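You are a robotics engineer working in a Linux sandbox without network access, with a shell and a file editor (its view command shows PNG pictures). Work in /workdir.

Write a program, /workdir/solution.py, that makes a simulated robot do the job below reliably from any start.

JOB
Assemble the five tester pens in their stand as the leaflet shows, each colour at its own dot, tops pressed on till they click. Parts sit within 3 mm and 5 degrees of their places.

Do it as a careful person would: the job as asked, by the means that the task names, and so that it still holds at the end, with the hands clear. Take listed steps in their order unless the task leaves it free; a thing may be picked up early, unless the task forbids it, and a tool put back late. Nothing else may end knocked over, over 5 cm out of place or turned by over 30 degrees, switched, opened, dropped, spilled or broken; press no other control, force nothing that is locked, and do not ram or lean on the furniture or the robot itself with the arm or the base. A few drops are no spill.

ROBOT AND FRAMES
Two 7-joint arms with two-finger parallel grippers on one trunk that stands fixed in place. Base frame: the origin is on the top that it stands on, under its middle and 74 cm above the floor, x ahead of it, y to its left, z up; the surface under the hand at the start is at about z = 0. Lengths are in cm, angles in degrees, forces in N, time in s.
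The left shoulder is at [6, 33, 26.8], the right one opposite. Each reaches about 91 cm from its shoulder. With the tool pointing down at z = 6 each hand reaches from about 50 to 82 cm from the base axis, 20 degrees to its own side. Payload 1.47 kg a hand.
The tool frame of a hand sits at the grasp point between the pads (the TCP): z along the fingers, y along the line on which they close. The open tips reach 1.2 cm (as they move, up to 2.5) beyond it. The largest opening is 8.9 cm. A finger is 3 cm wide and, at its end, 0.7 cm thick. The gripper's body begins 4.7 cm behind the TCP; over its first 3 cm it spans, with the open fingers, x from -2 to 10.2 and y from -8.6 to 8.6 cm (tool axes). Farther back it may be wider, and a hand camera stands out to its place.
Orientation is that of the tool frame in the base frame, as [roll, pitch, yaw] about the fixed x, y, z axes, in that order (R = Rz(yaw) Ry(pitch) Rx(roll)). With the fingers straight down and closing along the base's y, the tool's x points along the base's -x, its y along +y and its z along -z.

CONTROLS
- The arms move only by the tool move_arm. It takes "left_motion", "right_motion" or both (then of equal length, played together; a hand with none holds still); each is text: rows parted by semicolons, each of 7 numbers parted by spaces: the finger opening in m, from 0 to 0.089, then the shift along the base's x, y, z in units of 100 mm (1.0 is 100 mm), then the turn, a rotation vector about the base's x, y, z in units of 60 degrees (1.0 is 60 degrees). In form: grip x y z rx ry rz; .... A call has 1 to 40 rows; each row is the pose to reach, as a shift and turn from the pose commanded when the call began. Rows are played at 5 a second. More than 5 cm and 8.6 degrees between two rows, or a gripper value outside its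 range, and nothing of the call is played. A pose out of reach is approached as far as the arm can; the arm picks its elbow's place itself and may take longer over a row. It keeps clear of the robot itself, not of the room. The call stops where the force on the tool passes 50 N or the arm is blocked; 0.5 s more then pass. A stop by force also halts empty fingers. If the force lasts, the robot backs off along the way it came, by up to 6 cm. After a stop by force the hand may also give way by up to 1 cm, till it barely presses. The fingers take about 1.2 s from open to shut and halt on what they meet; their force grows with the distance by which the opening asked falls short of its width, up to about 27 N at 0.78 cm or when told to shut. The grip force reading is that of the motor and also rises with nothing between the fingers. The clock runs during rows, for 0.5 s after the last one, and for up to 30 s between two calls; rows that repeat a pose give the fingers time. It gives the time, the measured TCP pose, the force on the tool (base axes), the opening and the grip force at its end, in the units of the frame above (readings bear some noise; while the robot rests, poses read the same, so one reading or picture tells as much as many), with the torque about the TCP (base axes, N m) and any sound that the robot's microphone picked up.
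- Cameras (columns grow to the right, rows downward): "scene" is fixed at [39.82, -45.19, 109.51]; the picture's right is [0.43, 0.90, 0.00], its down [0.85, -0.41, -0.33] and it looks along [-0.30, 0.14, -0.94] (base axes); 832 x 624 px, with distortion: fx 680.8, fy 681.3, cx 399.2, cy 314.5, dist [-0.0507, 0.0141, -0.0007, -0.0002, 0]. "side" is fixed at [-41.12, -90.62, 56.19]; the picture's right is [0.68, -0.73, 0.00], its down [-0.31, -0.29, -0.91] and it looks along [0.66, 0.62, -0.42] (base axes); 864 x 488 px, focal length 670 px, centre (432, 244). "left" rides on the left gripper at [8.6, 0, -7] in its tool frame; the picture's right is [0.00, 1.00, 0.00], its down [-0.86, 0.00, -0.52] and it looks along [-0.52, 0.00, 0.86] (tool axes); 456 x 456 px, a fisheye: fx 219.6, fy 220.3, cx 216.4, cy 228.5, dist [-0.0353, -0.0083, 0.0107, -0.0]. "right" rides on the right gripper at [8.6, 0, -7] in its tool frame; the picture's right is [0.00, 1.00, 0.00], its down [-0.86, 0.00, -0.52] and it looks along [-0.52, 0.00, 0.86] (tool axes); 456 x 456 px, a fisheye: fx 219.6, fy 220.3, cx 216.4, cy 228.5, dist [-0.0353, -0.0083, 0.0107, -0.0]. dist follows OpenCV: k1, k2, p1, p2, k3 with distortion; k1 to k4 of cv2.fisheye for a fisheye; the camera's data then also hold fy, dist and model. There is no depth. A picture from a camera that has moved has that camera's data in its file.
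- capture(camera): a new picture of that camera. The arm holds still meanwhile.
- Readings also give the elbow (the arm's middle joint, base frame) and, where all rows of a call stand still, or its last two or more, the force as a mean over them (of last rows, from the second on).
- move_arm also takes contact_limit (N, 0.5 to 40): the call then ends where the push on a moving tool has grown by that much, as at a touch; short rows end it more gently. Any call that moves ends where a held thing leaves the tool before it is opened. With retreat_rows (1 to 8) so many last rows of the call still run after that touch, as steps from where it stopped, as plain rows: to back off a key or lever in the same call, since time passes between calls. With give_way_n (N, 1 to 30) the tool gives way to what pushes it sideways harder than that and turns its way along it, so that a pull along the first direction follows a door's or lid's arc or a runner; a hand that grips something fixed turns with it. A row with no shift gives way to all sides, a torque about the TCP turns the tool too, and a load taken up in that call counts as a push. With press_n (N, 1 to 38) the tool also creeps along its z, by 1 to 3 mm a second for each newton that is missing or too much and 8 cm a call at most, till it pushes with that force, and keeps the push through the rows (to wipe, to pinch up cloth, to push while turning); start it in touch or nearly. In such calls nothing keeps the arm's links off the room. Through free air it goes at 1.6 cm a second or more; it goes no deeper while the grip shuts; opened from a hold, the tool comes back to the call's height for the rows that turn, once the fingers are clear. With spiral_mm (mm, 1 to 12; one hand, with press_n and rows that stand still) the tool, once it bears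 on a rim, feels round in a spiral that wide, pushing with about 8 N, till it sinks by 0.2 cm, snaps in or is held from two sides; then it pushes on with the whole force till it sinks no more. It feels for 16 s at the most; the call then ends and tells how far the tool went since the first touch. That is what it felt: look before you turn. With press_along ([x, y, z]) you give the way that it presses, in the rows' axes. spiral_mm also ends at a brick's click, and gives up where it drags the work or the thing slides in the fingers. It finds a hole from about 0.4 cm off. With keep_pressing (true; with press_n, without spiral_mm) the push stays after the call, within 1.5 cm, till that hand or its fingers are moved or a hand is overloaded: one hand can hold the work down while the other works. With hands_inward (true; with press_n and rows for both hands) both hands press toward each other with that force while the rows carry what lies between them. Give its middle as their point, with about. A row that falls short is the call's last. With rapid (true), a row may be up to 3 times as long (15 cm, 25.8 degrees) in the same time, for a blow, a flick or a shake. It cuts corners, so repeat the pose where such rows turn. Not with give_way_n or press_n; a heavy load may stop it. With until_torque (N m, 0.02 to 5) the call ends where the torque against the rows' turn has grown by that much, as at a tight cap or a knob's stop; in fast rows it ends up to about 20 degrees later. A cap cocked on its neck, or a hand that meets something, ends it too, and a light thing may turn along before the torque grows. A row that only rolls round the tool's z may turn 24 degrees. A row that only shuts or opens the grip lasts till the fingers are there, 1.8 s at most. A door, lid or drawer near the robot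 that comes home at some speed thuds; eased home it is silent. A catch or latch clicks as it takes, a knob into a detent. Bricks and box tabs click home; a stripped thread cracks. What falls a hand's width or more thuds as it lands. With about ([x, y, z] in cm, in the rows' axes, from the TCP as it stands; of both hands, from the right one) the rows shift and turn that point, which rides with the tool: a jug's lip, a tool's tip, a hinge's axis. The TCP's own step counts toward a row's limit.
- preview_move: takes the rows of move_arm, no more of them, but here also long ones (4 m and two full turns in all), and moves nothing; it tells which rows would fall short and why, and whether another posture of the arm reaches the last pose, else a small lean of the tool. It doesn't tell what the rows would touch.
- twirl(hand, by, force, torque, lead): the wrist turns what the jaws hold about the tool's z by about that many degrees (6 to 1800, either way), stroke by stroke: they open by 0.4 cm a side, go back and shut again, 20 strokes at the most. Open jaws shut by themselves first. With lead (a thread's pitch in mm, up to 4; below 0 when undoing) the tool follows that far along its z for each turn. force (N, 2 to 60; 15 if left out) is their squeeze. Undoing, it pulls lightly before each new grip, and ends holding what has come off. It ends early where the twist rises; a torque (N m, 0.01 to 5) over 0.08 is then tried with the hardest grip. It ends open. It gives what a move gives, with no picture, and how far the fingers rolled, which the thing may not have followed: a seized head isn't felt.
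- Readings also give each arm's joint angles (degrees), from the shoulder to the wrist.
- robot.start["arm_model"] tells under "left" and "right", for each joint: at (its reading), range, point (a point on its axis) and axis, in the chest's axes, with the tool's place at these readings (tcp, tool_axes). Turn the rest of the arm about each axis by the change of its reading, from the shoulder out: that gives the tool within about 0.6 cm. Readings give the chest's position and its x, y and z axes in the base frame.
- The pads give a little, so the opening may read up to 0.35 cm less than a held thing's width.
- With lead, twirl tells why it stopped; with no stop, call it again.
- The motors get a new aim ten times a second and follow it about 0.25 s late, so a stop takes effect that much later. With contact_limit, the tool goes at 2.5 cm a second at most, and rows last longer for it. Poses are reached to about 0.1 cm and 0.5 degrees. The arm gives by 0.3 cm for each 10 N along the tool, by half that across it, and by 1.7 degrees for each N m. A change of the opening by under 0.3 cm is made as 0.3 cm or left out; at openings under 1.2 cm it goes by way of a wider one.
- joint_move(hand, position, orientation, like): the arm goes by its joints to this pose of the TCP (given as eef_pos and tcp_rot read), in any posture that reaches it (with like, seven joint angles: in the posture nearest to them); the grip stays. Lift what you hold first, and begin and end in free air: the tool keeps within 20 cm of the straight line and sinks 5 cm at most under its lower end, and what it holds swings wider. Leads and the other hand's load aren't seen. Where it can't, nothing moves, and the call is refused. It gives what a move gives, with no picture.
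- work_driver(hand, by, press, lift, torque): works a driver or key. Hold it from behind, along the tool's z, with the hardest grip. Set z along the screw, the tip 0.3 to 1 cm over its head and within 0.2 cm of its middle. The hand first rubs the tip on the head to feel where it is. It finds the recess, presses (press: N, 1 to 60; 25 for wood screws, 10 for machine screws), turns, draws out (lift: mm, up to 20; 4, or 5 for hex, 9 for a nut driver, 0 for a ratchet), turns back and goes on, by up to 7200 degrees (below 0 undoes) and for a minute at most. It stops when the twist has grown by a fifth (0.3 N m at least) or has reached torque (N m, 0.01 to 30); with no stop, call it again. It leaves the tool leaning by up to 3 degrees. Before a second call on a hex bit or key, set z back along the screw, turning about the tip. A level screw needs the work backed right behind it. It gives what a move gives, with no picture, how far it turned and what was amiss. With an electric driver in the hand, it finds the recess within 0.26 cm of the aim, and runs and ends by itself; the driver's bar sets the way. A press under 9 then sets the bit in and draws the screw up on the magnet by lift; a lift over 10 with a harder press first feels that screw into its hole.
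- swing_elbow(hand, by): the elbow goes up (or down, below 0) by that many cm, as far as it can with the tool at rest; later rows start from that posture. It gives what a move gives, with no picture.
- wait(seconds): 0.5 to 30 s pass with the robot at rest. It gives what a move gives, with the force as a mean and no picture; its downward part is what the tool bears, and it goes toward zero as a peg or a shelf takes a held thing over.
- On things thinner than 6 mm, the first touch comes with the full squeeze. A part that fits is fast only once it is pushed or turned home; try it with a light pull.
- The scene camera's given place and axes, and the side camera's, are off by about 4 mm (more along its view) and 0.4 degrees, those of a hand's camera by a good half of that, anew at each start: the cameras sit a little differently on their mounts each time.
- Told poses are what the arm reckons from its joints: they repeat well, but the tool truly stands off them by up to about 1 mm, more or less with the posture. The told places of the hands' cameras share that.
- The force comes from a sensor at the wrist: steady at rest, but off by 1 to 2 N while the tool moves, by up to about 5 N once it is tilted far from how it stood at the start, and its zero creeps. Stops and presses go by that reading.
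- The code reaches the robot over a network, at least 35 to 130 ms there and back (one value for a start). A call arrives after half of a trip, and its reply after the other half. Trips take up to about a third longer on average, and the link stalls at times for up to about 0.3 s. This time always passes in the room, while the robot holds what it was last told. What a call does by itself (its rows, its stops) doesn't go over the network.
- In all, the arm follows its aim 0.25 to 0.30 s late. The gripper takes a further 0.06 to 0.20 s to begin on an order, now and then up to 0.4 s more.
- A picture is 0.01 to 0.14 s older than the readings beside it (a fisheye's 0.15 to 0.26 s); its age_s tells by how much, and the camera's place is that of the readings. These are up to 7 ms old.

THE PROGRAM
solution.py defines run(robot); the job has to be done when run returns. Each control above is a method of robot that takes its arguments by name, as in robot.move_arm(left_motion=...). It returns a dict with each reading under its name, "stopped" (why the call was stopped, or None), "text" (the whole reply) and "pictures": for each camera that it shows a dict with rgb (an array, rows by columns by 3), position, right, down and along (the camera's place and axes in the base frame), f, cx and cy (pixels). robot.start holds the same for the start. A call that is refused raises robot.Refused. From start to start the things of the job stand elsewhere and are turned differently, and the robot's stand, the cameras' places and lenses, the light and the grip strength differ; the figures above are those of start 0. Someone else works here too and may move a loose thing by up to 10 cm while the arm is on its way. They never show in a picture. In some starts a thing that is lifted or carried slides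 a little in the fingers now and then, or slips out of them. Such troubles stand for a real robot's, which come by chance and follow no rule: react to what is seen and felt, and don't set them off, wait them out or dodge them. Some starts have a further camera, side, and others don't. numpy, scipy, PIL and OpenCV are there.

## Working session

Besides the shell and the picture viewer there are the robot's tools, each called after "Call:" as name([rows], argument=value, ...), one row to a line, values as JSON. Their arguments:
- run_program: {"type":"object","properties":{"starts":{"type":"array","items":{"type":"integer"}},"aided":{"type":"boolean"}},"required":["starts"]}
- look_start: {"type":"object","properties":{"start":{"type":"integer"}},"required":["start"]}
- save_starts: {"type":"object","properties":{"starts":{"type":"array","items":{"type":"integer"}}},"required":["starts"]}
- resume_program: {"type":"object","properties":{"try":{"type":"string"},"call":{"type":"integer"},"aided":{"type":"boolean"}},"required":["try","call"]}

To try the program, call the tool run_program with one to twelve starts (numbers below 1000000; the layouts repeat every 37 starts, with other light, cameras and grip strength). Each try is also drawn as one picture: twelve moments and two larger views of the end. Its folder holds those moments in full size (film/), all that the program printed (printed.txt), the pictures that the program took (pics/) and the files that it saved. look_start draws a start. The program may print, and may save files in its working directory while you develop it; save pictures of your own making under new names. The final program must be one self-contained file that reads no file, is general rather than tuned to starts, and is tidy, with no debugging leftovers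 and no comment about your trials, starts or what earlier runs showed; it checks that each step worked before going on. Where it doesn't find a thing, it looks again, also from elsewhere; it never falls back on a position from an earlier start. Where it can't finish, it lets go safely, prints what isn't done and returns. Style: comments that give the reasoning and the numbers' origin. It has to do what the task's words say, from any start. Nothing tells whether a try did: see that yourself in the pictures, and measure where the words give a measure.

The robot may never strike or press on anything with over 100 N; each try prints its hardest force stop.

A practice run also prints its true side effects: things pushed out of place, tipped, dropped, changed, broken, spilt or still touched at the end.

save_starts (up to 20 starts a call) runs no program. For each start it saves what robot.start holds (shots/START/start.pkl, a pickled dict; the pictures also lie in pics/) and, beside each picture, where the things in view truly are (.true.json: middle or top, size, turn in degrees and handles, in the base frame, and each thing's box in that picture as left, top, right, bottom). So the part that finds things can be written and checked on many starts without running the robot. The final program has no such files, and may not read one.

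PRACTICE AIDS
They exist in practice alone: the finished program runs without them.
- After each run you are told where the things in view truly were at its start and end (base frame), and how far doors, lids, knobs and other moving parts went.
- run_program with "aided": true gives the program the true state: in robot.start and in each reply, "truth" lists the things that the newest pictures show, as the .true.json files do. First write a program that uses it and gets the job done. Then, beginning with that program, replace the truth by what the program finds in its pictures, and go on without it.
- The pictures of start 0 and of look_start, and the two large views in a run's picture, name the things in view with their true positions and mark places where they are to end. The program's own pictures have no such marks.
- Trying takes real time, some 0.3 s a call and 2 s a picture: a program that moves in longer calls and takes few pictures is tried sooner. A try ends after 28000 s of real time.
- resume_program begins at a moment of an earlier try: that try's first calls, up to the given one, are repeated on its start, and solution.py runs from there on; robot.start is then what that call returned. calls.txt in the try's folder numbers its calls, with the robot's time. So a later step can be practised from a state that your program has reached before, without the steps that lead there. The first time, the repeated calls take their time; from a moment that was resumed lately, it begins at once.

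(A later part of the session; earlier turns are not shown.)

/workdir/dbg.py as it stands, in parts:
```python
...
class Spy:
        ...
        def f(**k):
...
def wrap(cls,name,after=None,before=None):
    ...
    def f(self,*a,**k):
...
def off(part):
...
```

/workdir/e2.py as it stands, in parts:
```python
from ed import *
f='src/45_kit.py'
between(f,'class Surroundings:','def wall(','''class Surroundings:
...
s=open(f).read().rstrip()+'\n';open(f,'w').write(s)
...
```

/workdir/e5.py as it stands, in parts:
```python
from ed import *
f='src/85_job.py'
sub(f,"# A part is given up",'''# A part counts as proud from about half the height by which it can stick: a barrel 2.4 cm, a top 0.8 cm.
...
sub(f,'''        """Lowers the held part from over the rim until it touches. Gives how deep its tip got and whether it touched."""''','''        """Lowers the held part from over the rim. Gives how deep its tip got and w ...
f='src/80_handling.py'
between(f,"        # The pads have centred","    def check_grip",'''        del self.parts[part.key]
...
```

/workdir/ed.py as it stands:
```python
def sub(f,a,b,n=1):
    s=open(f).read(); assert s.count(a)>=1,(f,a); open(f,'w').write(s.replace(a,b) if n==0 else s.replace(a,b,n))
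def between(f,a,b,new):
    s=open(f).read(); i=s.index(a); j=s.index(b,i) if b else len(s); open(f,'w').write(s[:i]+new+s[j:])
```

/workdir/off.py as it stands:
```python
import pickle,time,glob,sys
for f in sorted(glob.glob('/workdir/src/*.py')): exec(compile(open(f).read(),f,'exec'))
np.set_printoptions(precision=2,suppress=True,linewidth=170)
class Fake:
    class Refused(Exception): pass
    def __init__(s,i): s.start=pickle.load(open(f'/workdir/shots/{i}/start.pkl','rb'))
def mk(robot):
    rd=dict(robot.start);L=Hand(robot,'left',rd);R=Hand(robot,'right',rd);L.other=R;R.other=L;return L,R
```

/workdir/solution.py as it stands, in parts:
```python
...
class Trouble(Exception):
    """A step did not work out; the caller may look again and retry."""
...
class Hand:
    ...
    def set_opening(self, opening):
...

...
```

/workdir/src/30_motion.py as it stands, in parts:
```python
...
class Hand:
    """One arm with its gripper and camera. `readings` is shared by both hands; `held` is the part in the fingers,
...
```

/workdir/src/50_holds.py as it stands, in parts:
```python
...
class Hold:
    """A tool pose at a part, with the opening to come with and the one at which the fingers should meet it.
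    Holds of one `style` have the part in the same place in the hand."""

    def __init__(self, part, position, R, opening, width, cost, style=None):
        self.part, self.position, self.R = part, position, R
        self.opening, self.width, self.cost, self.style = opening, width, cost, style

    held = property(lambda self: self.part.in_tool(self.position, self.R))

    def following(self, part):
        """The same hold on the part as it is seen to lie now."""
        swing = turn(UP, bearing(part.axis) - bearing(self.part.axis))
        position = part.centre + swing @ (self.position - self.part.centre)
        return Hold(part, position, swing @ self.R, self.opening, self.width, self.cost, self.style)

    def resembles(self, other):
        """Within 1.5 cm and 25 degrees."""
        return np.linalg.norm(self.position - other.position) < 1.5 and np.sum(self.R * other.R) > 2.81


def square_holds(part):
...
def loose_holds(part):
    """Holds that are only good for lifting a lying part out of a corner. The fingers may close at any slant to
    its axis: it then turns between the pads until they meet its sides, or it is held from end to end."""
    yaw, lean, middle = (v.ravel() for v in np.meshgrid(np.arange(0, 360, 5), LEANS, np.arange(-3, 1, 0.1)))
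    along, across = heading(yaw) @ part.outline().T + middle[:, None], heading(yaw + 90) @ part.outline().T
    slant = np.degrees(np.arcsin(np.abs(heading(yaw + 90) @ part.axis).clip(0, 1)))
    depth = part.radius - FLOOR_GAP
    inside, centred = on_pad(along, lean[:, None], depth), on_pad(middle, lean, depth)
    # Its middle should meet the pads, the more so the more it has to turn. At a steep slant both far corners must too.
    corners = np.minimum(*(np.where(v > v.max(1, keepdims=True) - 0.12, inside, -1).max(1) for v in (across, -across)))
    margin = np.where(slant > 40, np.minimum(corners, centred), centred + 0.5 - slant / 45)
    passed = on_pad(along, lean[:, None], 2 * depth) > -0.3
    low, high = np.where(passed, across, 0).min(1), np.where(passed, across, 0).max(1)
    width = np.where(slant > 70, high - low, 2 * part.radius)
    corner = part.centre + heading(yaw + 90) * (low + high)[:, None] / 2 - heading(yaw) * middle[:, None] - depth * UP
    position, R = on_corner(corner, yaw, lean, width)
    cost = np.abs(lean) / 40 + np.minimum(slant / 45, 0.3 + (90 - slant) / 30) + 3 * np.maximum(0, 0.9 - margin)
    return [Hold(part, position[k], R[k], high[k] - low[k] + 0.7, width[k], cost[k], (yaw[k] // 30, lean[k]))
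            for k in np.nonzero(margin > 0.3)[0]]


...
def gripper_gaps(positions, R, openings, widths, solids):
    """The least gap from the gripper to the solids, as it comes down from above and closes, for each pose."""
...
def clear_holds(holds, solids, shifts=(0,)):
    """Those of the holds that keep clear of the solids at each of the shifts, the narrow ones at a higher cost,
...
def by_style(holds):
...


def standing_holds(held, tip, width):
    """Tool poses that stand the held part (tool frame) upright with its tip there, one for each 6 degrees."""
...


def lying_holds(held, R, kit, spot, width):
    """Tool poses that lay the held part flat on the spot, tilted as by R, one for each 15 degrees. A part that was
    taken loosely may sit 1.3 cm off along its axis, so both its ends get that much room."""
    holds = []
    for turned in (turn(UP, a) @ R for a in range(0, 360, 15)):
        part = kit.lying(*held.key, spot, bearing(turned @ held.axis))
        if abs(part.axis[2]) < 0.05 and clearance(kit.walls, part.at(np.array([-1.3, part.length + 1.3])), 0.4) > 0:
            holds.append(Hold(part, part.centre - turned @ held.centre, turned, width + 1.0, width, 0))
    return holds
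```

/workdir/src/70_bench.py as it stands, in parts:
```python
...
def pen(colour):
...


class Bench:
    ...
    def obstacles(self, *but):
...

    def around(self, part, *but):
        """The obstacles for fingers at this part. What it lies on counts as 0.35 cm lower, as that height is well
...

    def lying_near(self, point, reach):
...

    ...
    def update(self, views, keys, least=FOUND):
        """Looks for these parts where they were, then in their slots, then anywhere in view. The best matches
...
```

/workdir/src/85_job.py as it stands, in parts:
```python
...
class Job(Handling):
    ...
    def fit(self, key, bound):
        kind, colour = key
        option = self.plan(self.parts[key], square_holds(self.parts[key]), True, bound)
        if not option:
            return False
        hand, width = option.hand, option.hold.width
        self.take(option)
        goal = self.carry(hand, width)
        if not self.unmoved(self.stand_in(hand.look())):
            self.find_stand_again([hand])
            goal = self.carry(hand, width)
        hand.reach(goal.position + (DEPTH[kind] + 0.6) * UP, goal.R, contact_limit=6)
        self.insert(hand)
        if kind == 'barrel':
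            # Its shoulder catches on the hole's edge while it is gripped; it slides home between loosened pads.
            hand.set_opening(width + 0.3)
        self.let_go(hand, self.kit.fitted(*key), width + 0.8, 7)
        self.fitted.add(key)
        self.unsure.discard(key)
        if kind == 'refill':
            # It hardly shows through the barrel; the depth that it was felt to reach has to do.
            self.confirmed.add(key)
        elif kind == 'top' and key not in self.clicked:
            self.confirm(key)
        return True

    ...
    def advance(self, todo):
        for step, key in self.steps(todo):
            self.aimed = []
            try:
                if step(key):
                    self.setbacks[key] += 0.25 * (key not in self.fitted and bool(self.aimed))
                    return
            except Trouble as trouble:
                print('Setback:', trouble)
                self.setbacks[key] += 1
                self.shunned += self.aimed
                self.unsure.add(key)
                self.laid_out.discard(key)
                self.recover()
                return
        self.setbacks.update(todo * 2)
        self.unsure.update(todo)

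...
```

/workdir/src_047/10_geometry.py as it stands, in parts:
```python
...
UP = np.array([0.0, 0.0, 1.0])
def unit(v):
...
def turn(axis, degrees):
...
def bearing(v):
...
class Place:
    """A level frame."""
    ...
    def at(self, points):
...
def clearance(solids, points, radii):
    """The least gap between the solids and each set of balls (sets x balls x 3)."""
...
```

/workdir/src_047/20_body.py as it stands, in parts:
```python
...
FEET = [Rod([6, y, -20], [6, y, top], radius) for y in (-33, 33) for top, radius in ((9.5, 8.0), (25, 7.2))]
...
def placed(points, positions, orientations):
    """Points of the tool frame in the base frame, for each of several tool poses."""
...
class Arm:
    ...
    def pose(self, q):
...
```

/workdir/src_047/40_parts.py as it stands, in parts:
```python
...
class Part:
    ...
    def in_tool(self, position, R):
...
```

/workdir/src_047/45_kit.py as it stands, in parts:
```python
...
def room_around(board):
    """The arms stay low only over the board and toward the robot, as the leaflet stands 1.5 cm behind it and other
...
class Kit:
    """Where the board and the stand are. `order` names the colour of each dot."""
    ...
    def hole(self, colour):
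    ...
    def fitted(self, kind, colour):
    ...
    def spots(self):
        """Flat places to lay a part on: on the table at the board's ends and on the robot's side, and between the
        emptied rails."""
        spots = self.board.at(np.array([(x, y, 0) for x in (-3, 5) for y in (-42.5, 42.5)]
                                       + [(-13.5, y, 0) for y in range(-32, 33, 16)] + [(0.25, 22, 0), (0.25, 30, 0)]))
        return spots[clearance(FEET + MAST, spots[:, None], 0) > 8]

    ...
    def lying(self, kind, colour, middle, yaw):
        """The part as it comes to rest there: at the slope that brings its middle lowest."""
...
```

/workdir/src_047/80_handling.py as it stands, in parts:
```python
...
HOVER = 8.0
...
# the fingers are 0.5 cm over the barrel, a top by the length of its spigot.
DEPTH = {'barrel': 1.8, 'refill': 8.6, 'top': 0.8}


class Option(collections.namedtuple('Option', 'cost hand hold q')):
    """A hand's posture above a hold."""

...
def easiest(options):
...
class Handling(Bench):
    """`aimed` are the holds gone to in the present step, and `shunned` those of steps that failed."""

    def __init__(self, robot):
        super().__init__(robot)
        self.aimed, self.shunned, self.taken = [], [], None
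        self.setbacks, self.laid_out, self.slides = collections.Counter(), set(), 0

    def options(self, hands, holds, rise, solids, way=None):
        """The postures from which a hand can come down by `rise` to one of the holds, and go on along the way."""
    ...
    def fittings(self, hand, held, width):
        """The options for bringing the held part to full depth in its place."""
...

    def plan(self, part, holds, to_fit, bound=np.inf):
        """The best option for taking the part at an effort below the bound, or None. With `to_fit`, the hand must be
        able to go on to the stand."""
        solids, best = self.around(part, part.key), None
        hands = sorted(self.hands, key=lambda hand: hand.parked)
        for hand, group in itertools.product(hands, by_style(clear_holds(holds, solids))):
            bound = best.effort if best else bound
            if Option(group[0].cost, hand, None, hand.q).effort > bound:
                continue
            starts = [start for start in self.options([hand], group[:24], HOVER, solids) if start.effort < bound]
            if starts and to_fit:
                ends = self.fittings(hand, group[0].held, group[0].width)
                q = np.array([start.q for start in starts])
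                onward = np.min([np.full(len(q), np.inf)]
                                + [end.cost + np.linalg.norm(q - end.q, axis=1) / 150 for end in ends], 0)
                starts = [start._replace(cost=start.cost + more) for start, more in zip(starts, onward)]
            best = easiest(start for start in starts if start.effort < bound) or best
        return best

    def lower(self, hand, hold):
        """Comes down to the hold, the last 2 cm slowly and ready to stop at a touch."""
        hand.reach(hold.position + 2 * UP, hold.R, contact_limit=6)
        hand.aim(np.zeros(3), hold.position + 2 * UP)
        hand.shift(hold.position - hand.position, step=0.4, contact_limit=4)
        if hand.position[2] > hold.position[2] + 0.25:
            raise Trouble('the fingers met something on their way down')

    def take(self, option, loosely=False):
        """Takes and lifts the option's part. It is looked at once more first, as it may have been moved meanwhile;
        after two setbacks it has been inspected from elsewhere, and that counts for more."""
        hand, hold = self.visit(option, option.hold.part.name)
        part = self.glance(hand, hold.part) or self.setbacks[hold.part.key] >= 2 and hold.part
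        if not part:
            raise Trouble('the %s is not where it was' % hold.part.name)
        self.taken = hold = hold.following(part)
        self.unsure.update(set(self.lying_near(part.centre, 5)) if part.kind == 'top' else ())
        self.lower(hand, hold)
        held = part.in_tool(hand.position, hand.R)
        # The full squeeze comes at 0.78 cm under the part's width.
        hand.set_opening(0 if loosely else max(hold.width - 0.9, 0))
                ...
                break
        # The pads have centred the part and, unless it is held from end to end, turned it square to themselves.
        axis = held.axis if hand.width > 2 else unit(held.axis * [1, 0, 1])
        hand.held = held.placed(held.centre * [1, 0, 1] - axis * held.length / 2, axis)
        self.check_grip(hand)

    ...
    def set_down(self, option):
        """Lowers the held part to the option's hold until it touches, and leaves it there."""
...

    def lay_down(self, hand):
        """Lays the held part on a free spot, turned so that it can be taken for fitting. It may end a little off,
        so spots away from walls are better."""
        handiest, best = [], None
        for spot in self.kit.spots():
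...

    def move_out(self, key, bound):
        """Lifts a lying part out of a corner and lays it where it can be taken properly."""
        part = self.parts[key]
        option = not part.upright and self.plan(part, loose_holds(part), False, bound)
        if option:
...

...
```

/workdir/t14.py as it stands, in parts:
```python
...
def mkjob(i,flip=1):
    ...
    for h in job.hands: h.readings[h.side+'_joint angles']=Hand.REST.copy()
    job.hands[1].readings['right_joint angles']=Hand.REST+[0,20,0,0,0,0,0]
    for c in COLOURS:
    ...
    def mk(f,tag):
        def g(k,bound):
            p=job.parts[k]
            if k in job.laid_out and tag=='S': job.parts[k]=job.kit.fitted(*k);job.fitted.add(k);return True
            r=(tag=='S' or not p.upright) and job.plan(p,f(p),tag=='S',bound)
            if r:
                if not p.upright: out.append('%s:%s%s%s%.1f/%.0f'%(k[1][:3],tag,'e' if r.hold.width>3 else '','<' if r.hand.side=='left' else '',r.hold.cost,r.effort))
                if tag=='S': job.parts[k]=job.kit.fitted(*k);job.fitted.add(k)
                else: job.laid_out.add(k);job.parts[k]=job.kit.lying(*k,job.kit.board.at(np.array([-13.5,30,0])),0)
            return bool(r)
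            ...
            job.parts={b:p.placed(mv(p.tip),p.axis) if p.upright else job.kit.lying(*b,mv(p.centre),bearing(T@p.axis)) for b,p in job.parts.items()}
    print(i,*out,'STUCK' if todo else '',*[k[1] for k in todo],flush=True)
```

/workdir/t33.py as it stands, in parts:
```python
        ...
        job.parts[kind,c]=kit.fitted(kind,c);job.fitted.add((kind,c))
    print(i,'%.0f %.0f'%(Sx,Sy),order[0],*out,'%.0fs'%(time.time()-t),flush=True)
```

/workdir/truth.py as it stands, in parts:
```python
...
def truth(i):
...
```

```bash
cd /workdir; cat > t56.py <<'P'
from off import *
def load(run,tag):
    d=pickle.load(open('/workdir/runs/%s/state_%s.pkl'%(run,tag),'rb'));f=Fake(0);f.start.update(d['start']);j=Job(f)
    j.kit=Kit(Place(*d['board']),Place(*d['stand']),d['order']);j.room=room_around(Place(*d['room']));j.laid_out=d['laid'];j.parts={a:Part(*a,*v) for a,v in d['parts'].items()};j.fitted=d['fitted'];j.upright=d['upright'];j.board_home=d['home']
    for h in j.hands: h.readings[h.side+'_joint angles']=Hand.REST.copy()
    return j
if __name__=='__main__':
    j=load('049_start142',656);p=j.parts['top','blue'];print(p.centre,p.axis,j.kit.stand.origin)
    solids=j.around(p,p.key)
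    for g in by_style(square_holds(p)):
        h=g[0];cl=clear_holds([h],solids)
        st=standing_holds(h.held,j.kit.hole('blue')+6.6*UP,h.width);so=j.obstacles(p.key,*j.fitted.intersection(pen('blue')));c2=clear_holds(st,so)
        print(h.style,len(cl),len(c2),[(hd.side,len(j.options([hd],cl,HOVER,solids)),len(j.fittings(hd,h.held,h.width))) for hd in j.hands])
P
OMP_NUM_THREADS=1 python3 t56.py
```

```text
[18.98 48.07  0.65] [-0.34  0.94  0.  ] [20.8   5.46  5.94]
(30, 2.5, 1) 0 26 [('left', 0, 4), ('right', 0, 0)]
(30, 2.5, -1) 0 17 [('left', 0, 3), ('right', 0, 0)]
(38, 2.3, 1) 0 26 [('left', 0, 19), ('right', 0, 18)]
(38, 2.3, -1) 0 19 [('left', 0, 22), ('right', 0, 16)]
(45, 2.3, 1) 0 30 [('left', 0, 69), ('right', 0, 93)]
(45, 2.3, -1) 0 26 [('left', 0, 66), ('right', 0, 80)]
(22, 2.8, 1) 0 26 [('left', 0, 1), ('right', 0, 0)]
(22, 2.8, -1) 1 17 [('left', 0, 8), ('right', 0, 0)]
(0, 3.9, 1) 0 17 [('left', 0, 0), ('right', 0, 0)]
(0, 3.9, -1) 1 17 [('left', 0, 0), ('right', 0, 0)]
```

```bash
cd /workdir; cat > t57.py <<'P'
from t56 import *
j=load('049_start142',656);del j.parts['top','blue']
t=time.time()
for spot in j.kit.spots():
    r=[]
    for yaw in range(0,360,30):
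        p=j.kit.lying('top','blue',spot,yaw);o=j.plan(p,square_holds(p),True);r.append('%s%.0f'%(o.hand.side[0],o.cost) if o else '-')
    print(spot,*r)
print(time.time()-t)
j=load('049_start142',434);p=j.parts['top','blue'];print(p.centre,p.axis)
for _ in range(2):
    o=j.plan(p,loose_holds(p),False,9);h=o.hold;print(o.hand.side,h.style,h.opening,h.width,h.cost)
    held=h.held;axis=unit(held.axis*[1,0,1]);held=held.placed(held.centre*[1,0,1]-axis*held.length/2,axis);print(h.R@held.axis)
    for spot in j.kit.spots():
        hs=lying_holds(held,h.R,j.kit,spot,1.24);so=hs and j.around(hs[0].part,p.key);c=clear_holds(hs,so);print(len(hs),len(c),len(j.options([o.hand],c,HOVER,so)),end=' | ')
P
OMP_NUM_THREADS=1 python3 t57.py
```

```text
[18.94 48.08  0.9 ] l4 l5 - - - - - - - r4 r4 l4
[ 26.66 -36.95   0.9 ] - - l5 l5 l5 - - - - - - -
[26.94 48.05  0.9 ] - - - - - l7 l8 - - r4 l6 -
[22.12 27.57  0.9 ] l5 l8 - l7 - - - - - l9 - r6
[22.15 35.57  0.9 ] l6 l7 - l7 - - - - - r7 - r6
15.545169353485107
[ 21.77 -22.62   1.55] [ 0.85 -0.53  0.  ]
left (np.int64(5), np.float64(-0.1)) 2.986418566957716 1.3 0.8844405110801158
[ 1.   -0.09 -0.  ]
24 24 0 | 24 19 0 | 24 0 0 | 12 0 0 | 12 0 0 | left (np.int64(5), np.float64(-0.1)) 2.986418566957716 1.3 0.8844405110801158
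[ 1.   -0.09 -0.  ]
24 24 0 | 24 19 0 | 24 0 0 | 12 0 0 | 12 0 0 | 
```

```bash
cd /workdir; cat > t57.py <<'P'
from t56 import *
j=load('049_start142',434);p=j.parts['top','blue']
print({k[1]:q.centre for k,q in j.parts.items() if k[0]=='top'},j.kit.board.origin)
o=j.plan(p,loose_holds(p),False,9);h=o.hold
held=h.held;axis=unit(held.axis*[1,0,1]);held=held.placed(held.centre*[1,0,1]-axis*held.length/2,axis);print(held.centre,h.held.centre)
for spot in j.kit.spots():
    hs=lying_holds(held,h.R,j.kit,spot,1.24);so=j.around(hs[0].part,p.key)
    A=[np.array([getattr(x,n) for x in hs]) for n in ('position','R','opening','width')]
    print(spot,hs[0].part.centre,hs[0].position,[(i,type(s).__name__,round(gripper_gaps(*A,[s]).max(),2)) for i,s in enumerate(so+FEET) if gripper_gaps(*A,[s]).max()<.6])
P
OMP_NUM_THREADS=1 python3 t57.py
```

```text
{'orange': array([21.56, -2.94, 14.34]), 'green': array([21.58,  1.26, 14.34]), 'black': array([21.65, 13.86, 14.34]), 'blue': array([ 21.77, -22.62,   1.55]), 'red': array([26.94, 48.03,  0.65])} [21.8   5.57  0.9 ]
[0.4  0.   1.95] [0.4  0.03 1.95]
[18.94 48.08  0.9 ] [18.94 48.08  0.65] [18.54 48.11  2.6 ] [(4, 'Box', np.float64(0.45))]
[ 26.66 -36.95   0.9 ] [ 26.66 -36.95   0.65] [ 26.25 -36.91   2.6 ] [(4, 'Box', np.float64(0.45))]
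[26.94 48.05  0.9 ] [26.94 48.05  0.65] [26.54 48.09  2.6 ] [(4, 'Box', np.float64(0.45)), (50, 'Rod', np.float64(0.15)), (51, 'Rod', np.float64(0.12)), (52, 'Rod', np.float64(0.17))]
[22.12 27.57  0.9 ] [22.12 27.57  1.55] [21.89 27.23  3.5 ] [(5, 'Box', np.float64(0.45)), (9, 'Box', np.float64(0.1)), (10, 'Box', np.float64(0.1))]
[22.15 35.57  0.9 ] [22.15 35.57  1.55] [21.92 35.23  3.5 ] [(5, 'Box', np.float64(0.45)), (9, 'Box', np.float64(0.1)), (10, 'Box', np.float64(0.1))]
```

```bash
cd /workdir; grep -E '#66[34] ' runs/049_start142/all.txt | cut -c1-200; cat > t57.py <<'P'
from t56 import *
import re
j=load('049_start142',656);p=j.parts['top','blue']
l=[l for l in open('runs/049_start142/all.txt') if '#664 ' in l][0];hand=j.hands[1];hand.readings['right_joint angles']=eval(l[l.rindex('['):])
pos,R=(v[0] for v in hand.arm.pose(hand.q));held=p.in_tool(pos-8*UP,R);print(R,held.axis);del j.parts[p.key]
for spot in j.kit.spots():
    hs=lying_holds(held,R,j.kit,spot,1.24);so=j.around(hs[0].part);c=clear_holds(hs,so);op=j.options([hand],c,HOVER,so)
    print(spot,len(hs),len(c),sorted({(int(bearing(o.hold.part.axis)%360),round(easiest(x for x in op if x.hold is o.hold).effort)) for o in op}))
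P
OMP_NUM_THREADS=1 python3 t57.py
```

```text
  #663 move r [19.16, 47.45, 2.97] F [-1.7, 0.7, -0.3] w 1.24 [] set_opening take [53.5, 80.8, 49.6, 54.2, -36.3, 26.6, -28.3]
  #664 move r [19.14, 47.47, 10.91] F [-1.3, 0.7, -0.6] w 1.24 [] take f [51.6, 72.2, 50.9, 57.8, -34.3, 31.5, -25.9]
[[-0.26  0.94 -0.22]
 [ 0.72  0.34  0.61]
 [ 0.65 -0.   -0.76]] [ 0.76 -0.    0.65]
[18.94 48.08  0.9 ] 24 15 [(95, 2), (110, 2)]
[ 26.66 -36.95   0.9 ] 24 4 []
[26.94 48.05  0.9 ] 24 11 [(65, 3), (80, 2), (95, 2)]
[22.12 27.57  0.9 ] 12 1 []
[22.15 35.57  0.9 ] 12 2 [(95, 6)]
```

```bash
cd /workdir; python3 - <<'P'
from ed import *
f='src/50_holds.py'
between(f,"def lying_holds(",None,'''def lying_holds(held, R, kit, spot, width):
    """Tool poses that lay the held part flat on the spot, tilted as by R, one for each 15 degrees. A part that was
    taken loosely may sit 1.3 cm off along its axis, so it is better if both its ends have that much room."""
    holds = []
    for yaw in range(0, 360, 15):
        part, turned = kit.lying(*held.key, spot, yaw), turn(UP, yaw - bearing(R @ held.axis)) @ R
        cost = 3 * max(0, 0.5 - clearance(kit.walls, part.at(np.array([-1.3, part.length + 1.3])), 0))
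        if abs(part.axis[2]) < 0.05:
            holds.append(Hold(part, part.centre - turned @ held.centre, turned, width + 1.0, width, cost, (*spot, yaw)))
    return holds
''')
sub(f,'''    cost = np.abs(lean) / 40 + np.minimum(slant / 45, 0.3 + (90 - slant) / 30) + 3 * np.maximum(0, 0.9 - margin)
''','''    # The pads' front edge should also be 0.4 cm past its axis, or it may be squeezed out.
    bite = depth * np.cos(np.radians(lean)) + middle * np.sin(np.radians(np.abs(lean)))
    cost = (np.abs(lean) / 40 + np.minimum(slant / 45, 0.3 + (90 - slant) / 30) + 3 * np.maximum(0, 0.9 - margin)
            + 8 * np.maximum(0, 0.42 - bite))
''')
sub(f,'''    held = property(lambda self: self.part.in_tool(self.position, self.R))

''','''    held = property(lambda self: self.gripped(self.part.in_tool(self.position, self.R), self.width))

    @staticmethod
    def gripped(part, width):
        """The pads centre a part (tool frame) and, unless they hold it from end to end, turn it square to them."""
        axis = part.axis if width > 2 else unit(part.axis * [1, 0, 1])
        return part.placed(part.centre * [1, 0, 1] - axis * part.length / 2, axis)

''')
f='src/45_kit.py'
sub(f,'''        spots = self.board.at(np.array([(x, y, 0) for x in (-3, 5) for y in (-42.5, 42.5)]
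''','''        ends = (-11, 42.5), (-3, 42.5), (1, 46.5), (5, 42.5)
        spots = self.board.at(np.array([(x, side * y, 0) for x, y in ends for side in (-1, 1)]
''')
f='src/80_handling.py'
sub(f,'''    """`aimed` are the holds gone to in the present step, and `shunned` those of steps that failed."""''',
'''    """`aimed` are the holds gone to in the present step, and `shunned` those of steps that failed. `prospects` keeps
    for the present step what it would cost to fit a part from each place that it might be laid at."""''')
sub(f,"self.aimed, self.shunned, self.taken = [], [], None","self.aimed, self.shunned, self.prospects, self.taken = [], [], {}, None")
between(f,"    def plan(self","    def lower(",'''    def placing(self, hand, held, R, width):
        """The best option for laying the held part on a free spot, or None. It may end a little off, so spots away
        from walls are better, and what counts most is that it can be taken for fitting as it then lies."""
        handiest, best = [], None
        for spot in self.kit.spots():
            holds = lying_holds(held, R, self.kit, spot, width)
            if holds and set(self.lying_near(spot, held.length + 2)) <= {held.key}:
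                solids = self.around(holds[0].part, held.key)
                narrow = max(0, 5 - clearance(self.kit.walls, (spot + UP)[None], 0))
                options = [option._replace(cost=option.cost + narrow)
                           for option in self.options([hand], clear_holds(holds, solids), HOVER, solids)]
                handiest += filter(None, (easiest(o for o in options if o.hold is hold) for hold in holds))
        for option in sorted(handiest, key=lambda option: option.effort):
            # Taking and fitting a part cost 4 at the least.
            if best and option.effort + 4 > best.effort:
                break
            part, place = option.hold.part, option.hold.style
            if place not in self.prospects:
                then = self.plan(part, square_holds(part), self.on_to_stand)
                self.prospects[place] = then.cost if then else NO_PROSPECT + hand.random.uniform(0, 4)
            best = easiest(filter(None, (best, option._replace(cost=option.cost + self.prospects[place]))))
        return best

    def on_to_stand(self, starts):
        """Adds to options that hold a part alike what it costs to go on and fit it."""
        hand, hold, q = starts[0].hand, starts[0].hold, np.array([start.q for start in starts])
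        onward = np.min([np.full(len(q), np.inf)] + [end.cost + np.linalg.norm(q - end.q, axis=1) / 150
                                                     for end in self.fittings(hand, hold.held, hold.width)], 0)
        return [start._replace(cost=start.cost + more) for start, more in zip(starts, onward)]

    def on_to_spot(self, starts):
        """The easiest of the options if its part can be laid down, and dearer if that leads no further."""
        start = easiest(starts)
        end = self.placing(start.hand, start.hold.held, start.hold.R, start.hold.width)
        return [start._replace(cost=start.cost + 12 * (end.cost > NO_PROSPECT))] if end else []

    def plan(self, part, holds, onward, bound=np.inf):
        """The best option for taking the part and going onward with it at an effort below the bound, or None."""
        solids, best = self.around(part, part.key), None
        hands = sorted(self.hands, key=lambda hand: hand.parked)
        for hand, group in itertools.product(hands, by_style(clear_holds(holds, solids))):
            bound = best.effort if best else bound
            if Option(group[0].cost, hand, None, hand.q).effort < bound:
                starts = [start for start in self.options([hand], group[:24], HOVER, solids) if start.effort < bound]
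                best = easiest(start for start in starts and onward(starts) if start.effort < bound) or best
        return best

''')
sub(f,'''        # The pads have centred the part and, unless it is held from end to end, turned it square to themselves.
        axis = held.axis if hand.width > 2 else unit(held.axis * [1, 0, 1])
        hand.held = held.placed(held.centre * [1, 0, 1] - axis * held.length / 2, axis)
''','''        hand.held = hold.gripped(held, hand.width)
''')
between(f,"    def lay_down(self","    def move_out(",'''    def lay_down(self, hand):
        self.set_down(self.placing(hand, hand.held, self.taken.R, hand.width))

''')
sub(f,"self.plan(part, loose_holds(part), False, bound)","self.plan(part, loose_holds(part), self.on_to_spot, bound)")
sub(f,'''DEPTH = {'barrel': 1.8, 'refill': 8.6, 'top': 0.8}
''','''DEPTH = {'barrel': 1.8, 'refill': 8.6, 'top': 0.8}
# The cost of a place from which a part can't be fitted. Some chance is added, so that it doesn't come to lie at
# the same one over and over.
NO_PROSPECT = 25
''')
f='src/85_job.py'
sub(f,"square_holds(self.parts[key]), True, bound)","square_holds(self.parts[key]), self.on_to_stand, bound)")
sub(f,"            self.aimed = []\n","            self.aimed, self.prospects = [], {}\n")
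sub('t14.py',"job.plan(p,f(p),tag=='S',bound)","(job.prospects.clear() or job.plan(p,f(p),job.on_to_stand if tag=='S' else job.on_to_spot,bound))")
sub('t14.py',"else: job.laid_out.add(k);job.parts[k]=job.kit.lying(*k,job.kit.board.at(np.array([-13.5,30,0])),0)","else: job.laid_out.add(k);e=job.placing(r.hand,r.hold.held,r.hold.R,r.hold.width);job.parts[k]=e.hold.part;out[-1]+='>%.0f'%e.cost")
sub('t14.py',"            if k in job.laid_out and tag=='S': job.parts[k]=job.kit.fitted(*k);job.fitted.add(k);return True\n","")
sub('t14.py',"if not p.upright: out","if not p.upright and (tag=='L' or k not in job.laid_out): out")
sub('t14.py',"flush=True)","'%.0fs'%(time.time()-t),flush=True)")
P
export OMP_NUM_THREADS=1; cat > t57.py <<'P'
from t56 import *
for tag in (434,656):
    j=load('049_start142',tag);p=j.parts['top','blue'];t=time.time()
    o=j.plan(p,loose_holds(p),j.on_to_spot,30);e=j.placing(o.hand,o.hold.held,o.hold.R,o.hold.width);print(o.hand.side,o.hold.style,o.cost,e.hold.style,e.cost,time.time()-t)
P
python3 t57.py; (timeout 560 python3 t14.py 0 > o0.txt & timeout 560 python3 t14.py 1 > o1.txt; wait); sort -n o0.txt o1.txt
```

```text
left (np.int64(5), np.float64(-0.1)) 1.2721721421080476 (np.float64(22.954895798305788), np.float64(52.06354709812948), np.float64(0.904339975281303), 300) 6.312443070753578 3.727238178253174
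right (np.int64(9), np.float64(-40.0)) 2.355976206255221 (np.float64(22.149592054802238), np.float64(35.56615379249785), np.float64(0.904339975281303), 90) 15.557795477736637 20.36754560470581
0 red:L1.9/3>3 blu:Le3.4/6>4 [SLIDE gre r 5,0 c3.4] [sweep bla l 0,-6 c5.8] bla:Le3.2/8>4 ora:L7.5/12>2 gre:Le<4.9/10>5  36s
1 red:L3.0/6>5 blu:L0.8/2>4  17s
2 red:Le<1.2/5>5 blu:L<4.7/8>5 [SLIDE bla r 0,5 c1.8] [sweep bla l 0,6 c3.1] bla:L<4.8/9>4  22s
3 gre:Le<1.1/4>3 red:L2.8/4>4 blu:L3.2/6>2 bla:L2.7/4>2  32s
4 red:S<0.8/9 gre:Le1.7/4>3 blu:Le<1.7/4>4  15s
5 ora:Le4.9/8>3 gre:L<2.7/6>4 red:Le1.3/3>4 blu:Le4.8/7>4 bla:L2.4/5>2  34s
6 red:Le<1.2/4>3 blu:L4.2/6>2 bla:Le1.1/3>3  27s
7 [SLIDE ora l 5,0 c4.6] [sweep ora l 0,-6 c7.9] [sweep ora r 0,-6 c8.7] ora:Le5.4/8>5 [sweep red r 0,-4 c5.3] red:L0.3/2>6 blu:Le3.3/6>9  47s
8 red:S0.5/8 bla:L<3.9/8>37 [SLIDE ora l 5,0 c3.2] ora:L<5.3/9>5  10s
9 ora:L1.8/6>4 red:L0.3/2>5 blu:Le4.0/7>6  30s
10 red:L<1.4/5>5 blu:L<1.1/4>9  26s
11 red:S2.0/9 blu:L0.7/2>3 bla:L2.4/5>1  14s
12 bla:L<2.8/6>3 [SLIDE ora l 5,0 c1.9] ora:L<4.5/8>4 [sweep red r 0,-5 c2.4] red:L3.7/5>3 blu:L0.9/3>4  29s
13 red:L<1.9/5>3 blu:L<4.3/6>3 ora:L<3.2/6>3 bla:L4.8/6>2  35s
14 bla:L1.7/3>3 [sweep red l -0,-6 c3.0] red:S<0.3/4 blu:Le<2.6/5>3  16s
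15 gre:L<2.4/7>7 red:L3.7/5>3 bla:L5.2/7>2 blu:L3.9/5>4  24s
16 red:Le<1.4/5>5 [SLIDE blu l 5,0 c1.6] blu:Le<1.8/5>7  18s
17 red:S0.3/4 blu:Le2.4/6>4 ora:L2.8/7>3 [SLIDE gre r 5,0 c3.9] gre:Le<3.5/8>6  12s
18 red:Le1.1/3>4 blu:Le5.0/7>3 bla:L1.9/5>1  24s
19 red:L2.1/5>5 blu:Le1.3/5>4 [SLIDE bla r 5,0 c5.2] [sweep bla r 0,-6 c7.0] bla:Le4.8/7>3  17s
20 [sweep red r -0,-6 c2.8] red:L0.6/2>3 blu:Le1.0/2>4  23s
21 red:S0.5/4 gre:L<0.5/4>15 blu:L4.2/9>7  27s
22 red:Le0.6/3>2 blu:L<3.0/5>3 bla:Le<1.9/4>4  27s
23 red:L<1.2/5>5 blu:L<2.9/6>5 bla:Le<0.8/3>6  21s
24 bla:L<4.5/7>5 [sweep red l -0,-3 c3.2] red:L<0.5/3>4 blu:L<2.6/6>6  27s
25 ora:L2.8/6>3 red:L3.1/6>4 [sweep bla r -0,-6 c5.0] [sweep bla r -0,-5 c3.9] bla:L0.3/1>3  17s
26 red:S0.8/3 ora:L3.1/5>3  11s
27 red:S0.4/4 bla:Le1.9/5>2  7s
28 [SLIDE gre r 0,5 c1.8] [sweep gre l 0,6 c3.8] gre:Le<1.1/4>10 [sweep red l -0,-6 c1.9] red:L<1.4/5>7 [sweep blu l -0,-5 c2.2] blu:L1.4/4>6  56s
29 ora:Le1.9/3>2 red:L<3.6/6>3 blu:Le<2.2/5>3 bla:L2.2/4>3  17s
30 ora:Le5.7/9>3 red:L0.3/2>2 [sweep blu r -0,-6 c4.5] blu:L1.9/4>3 bla:L2.8/5>2  18s
31 red:Le<0.7/4>5 blu:L<1.5/4>8  20s
32 [SLIDE red l 5,0 c1.5] red:Le<4.4/9>5 [sweep blu r 0,-6 c3.0] [sweep blu r 0,-5 c3.3] blu:L<1.8/4>4 bla:L<1.2/5>5  23s
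33 red:S0.3/5 [SLIDE ora r 5,0 c2.7] gre:L4.3/9>3 [sweep ora r -0,6 c6.7] ora:Le3.4/7>2 [sweep blu r 0,-6 c2.3] [sweep blu r 0,-2 c1.9] bla:L1.4/3>2 blu:S0.6/5  14s
34 red:Le0.7/3>4 blu:L3.3/7>5  14s
35 ora:Le<1.9/5>4 red:Le<2.7/6>6 bla:L<0.3/3>6  16s
36 red:S1.7/5 ora:Le4.5/8>3 blu:Le3.3/5>4 bla:Le0.6/4>3  11s
```

```bash
cd /workdir; python3 - <<'P'
from ed import *
sub('src/80_handling.py',"            # Taking and fitting a part cost 4 at the least.\n","            # A prospect of 4 is good enough to stop looking.\n")
P
cat > inj.py <<'P'
RNG=np.random.default_rng();DROP={'barrel':RNG.integers(1,6),'refill':RNG.integers(1,6)};LEGS=[None]
def inj_take(j,r,o,**k):
    kind=o.hold.part.kind
    if kind in DROP:
        DROP[kind]-=1
        if DROP[kind]==0: LEGS[0]=RNG.integers(1,3)
def inj_step(h,r,q):
    if LEGS[0] and h.held:
        LEGS[0]-=1
        if LEGS[0]==0: drop(h)
def drop(h):
    LEGS[0]=None;o=h.opening;print('#%d DROP'%SPY.n,h.held.name,h.load.centre);h.set_opening(h.width+.8);h.set_opening(o);raise Trouble('dropped')
def inj_ins(j,h):
    if LEGS[0]: drop(h)
def found(j,r,k):
    t=SPY.truth.get('%s %s'%k[::-1]);print('  found',*k,j.parts[k].centre,j.parts[k].axis,t and (t['centre'],t['tilt']))
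wrap(Job,'take',inj_take);wrap(Hand,'joint_step',inj_step);wrap(Job,'insert',before=inj_ins);wrap(Job,'search',found)
wrap(Job,'take',before=lambda j,o,**k:o.hold.part.kind!='top' and j.setbacks[o.hold.part.key]>=1 and print('#%d take'%SPY.n,o.hold.part.name,o.hand.side[0],np.array(o.hold.style),k,off(o.hold.part)))
_p=Job.pending
Job.pending=lambda j:[k for k in _p(j) if k[0]!='top']
P
./build.sh dbg.py inj.py; python3 -c "import ast;ast.parse(open('solution.py').read())"
```

```text
(no output)
```

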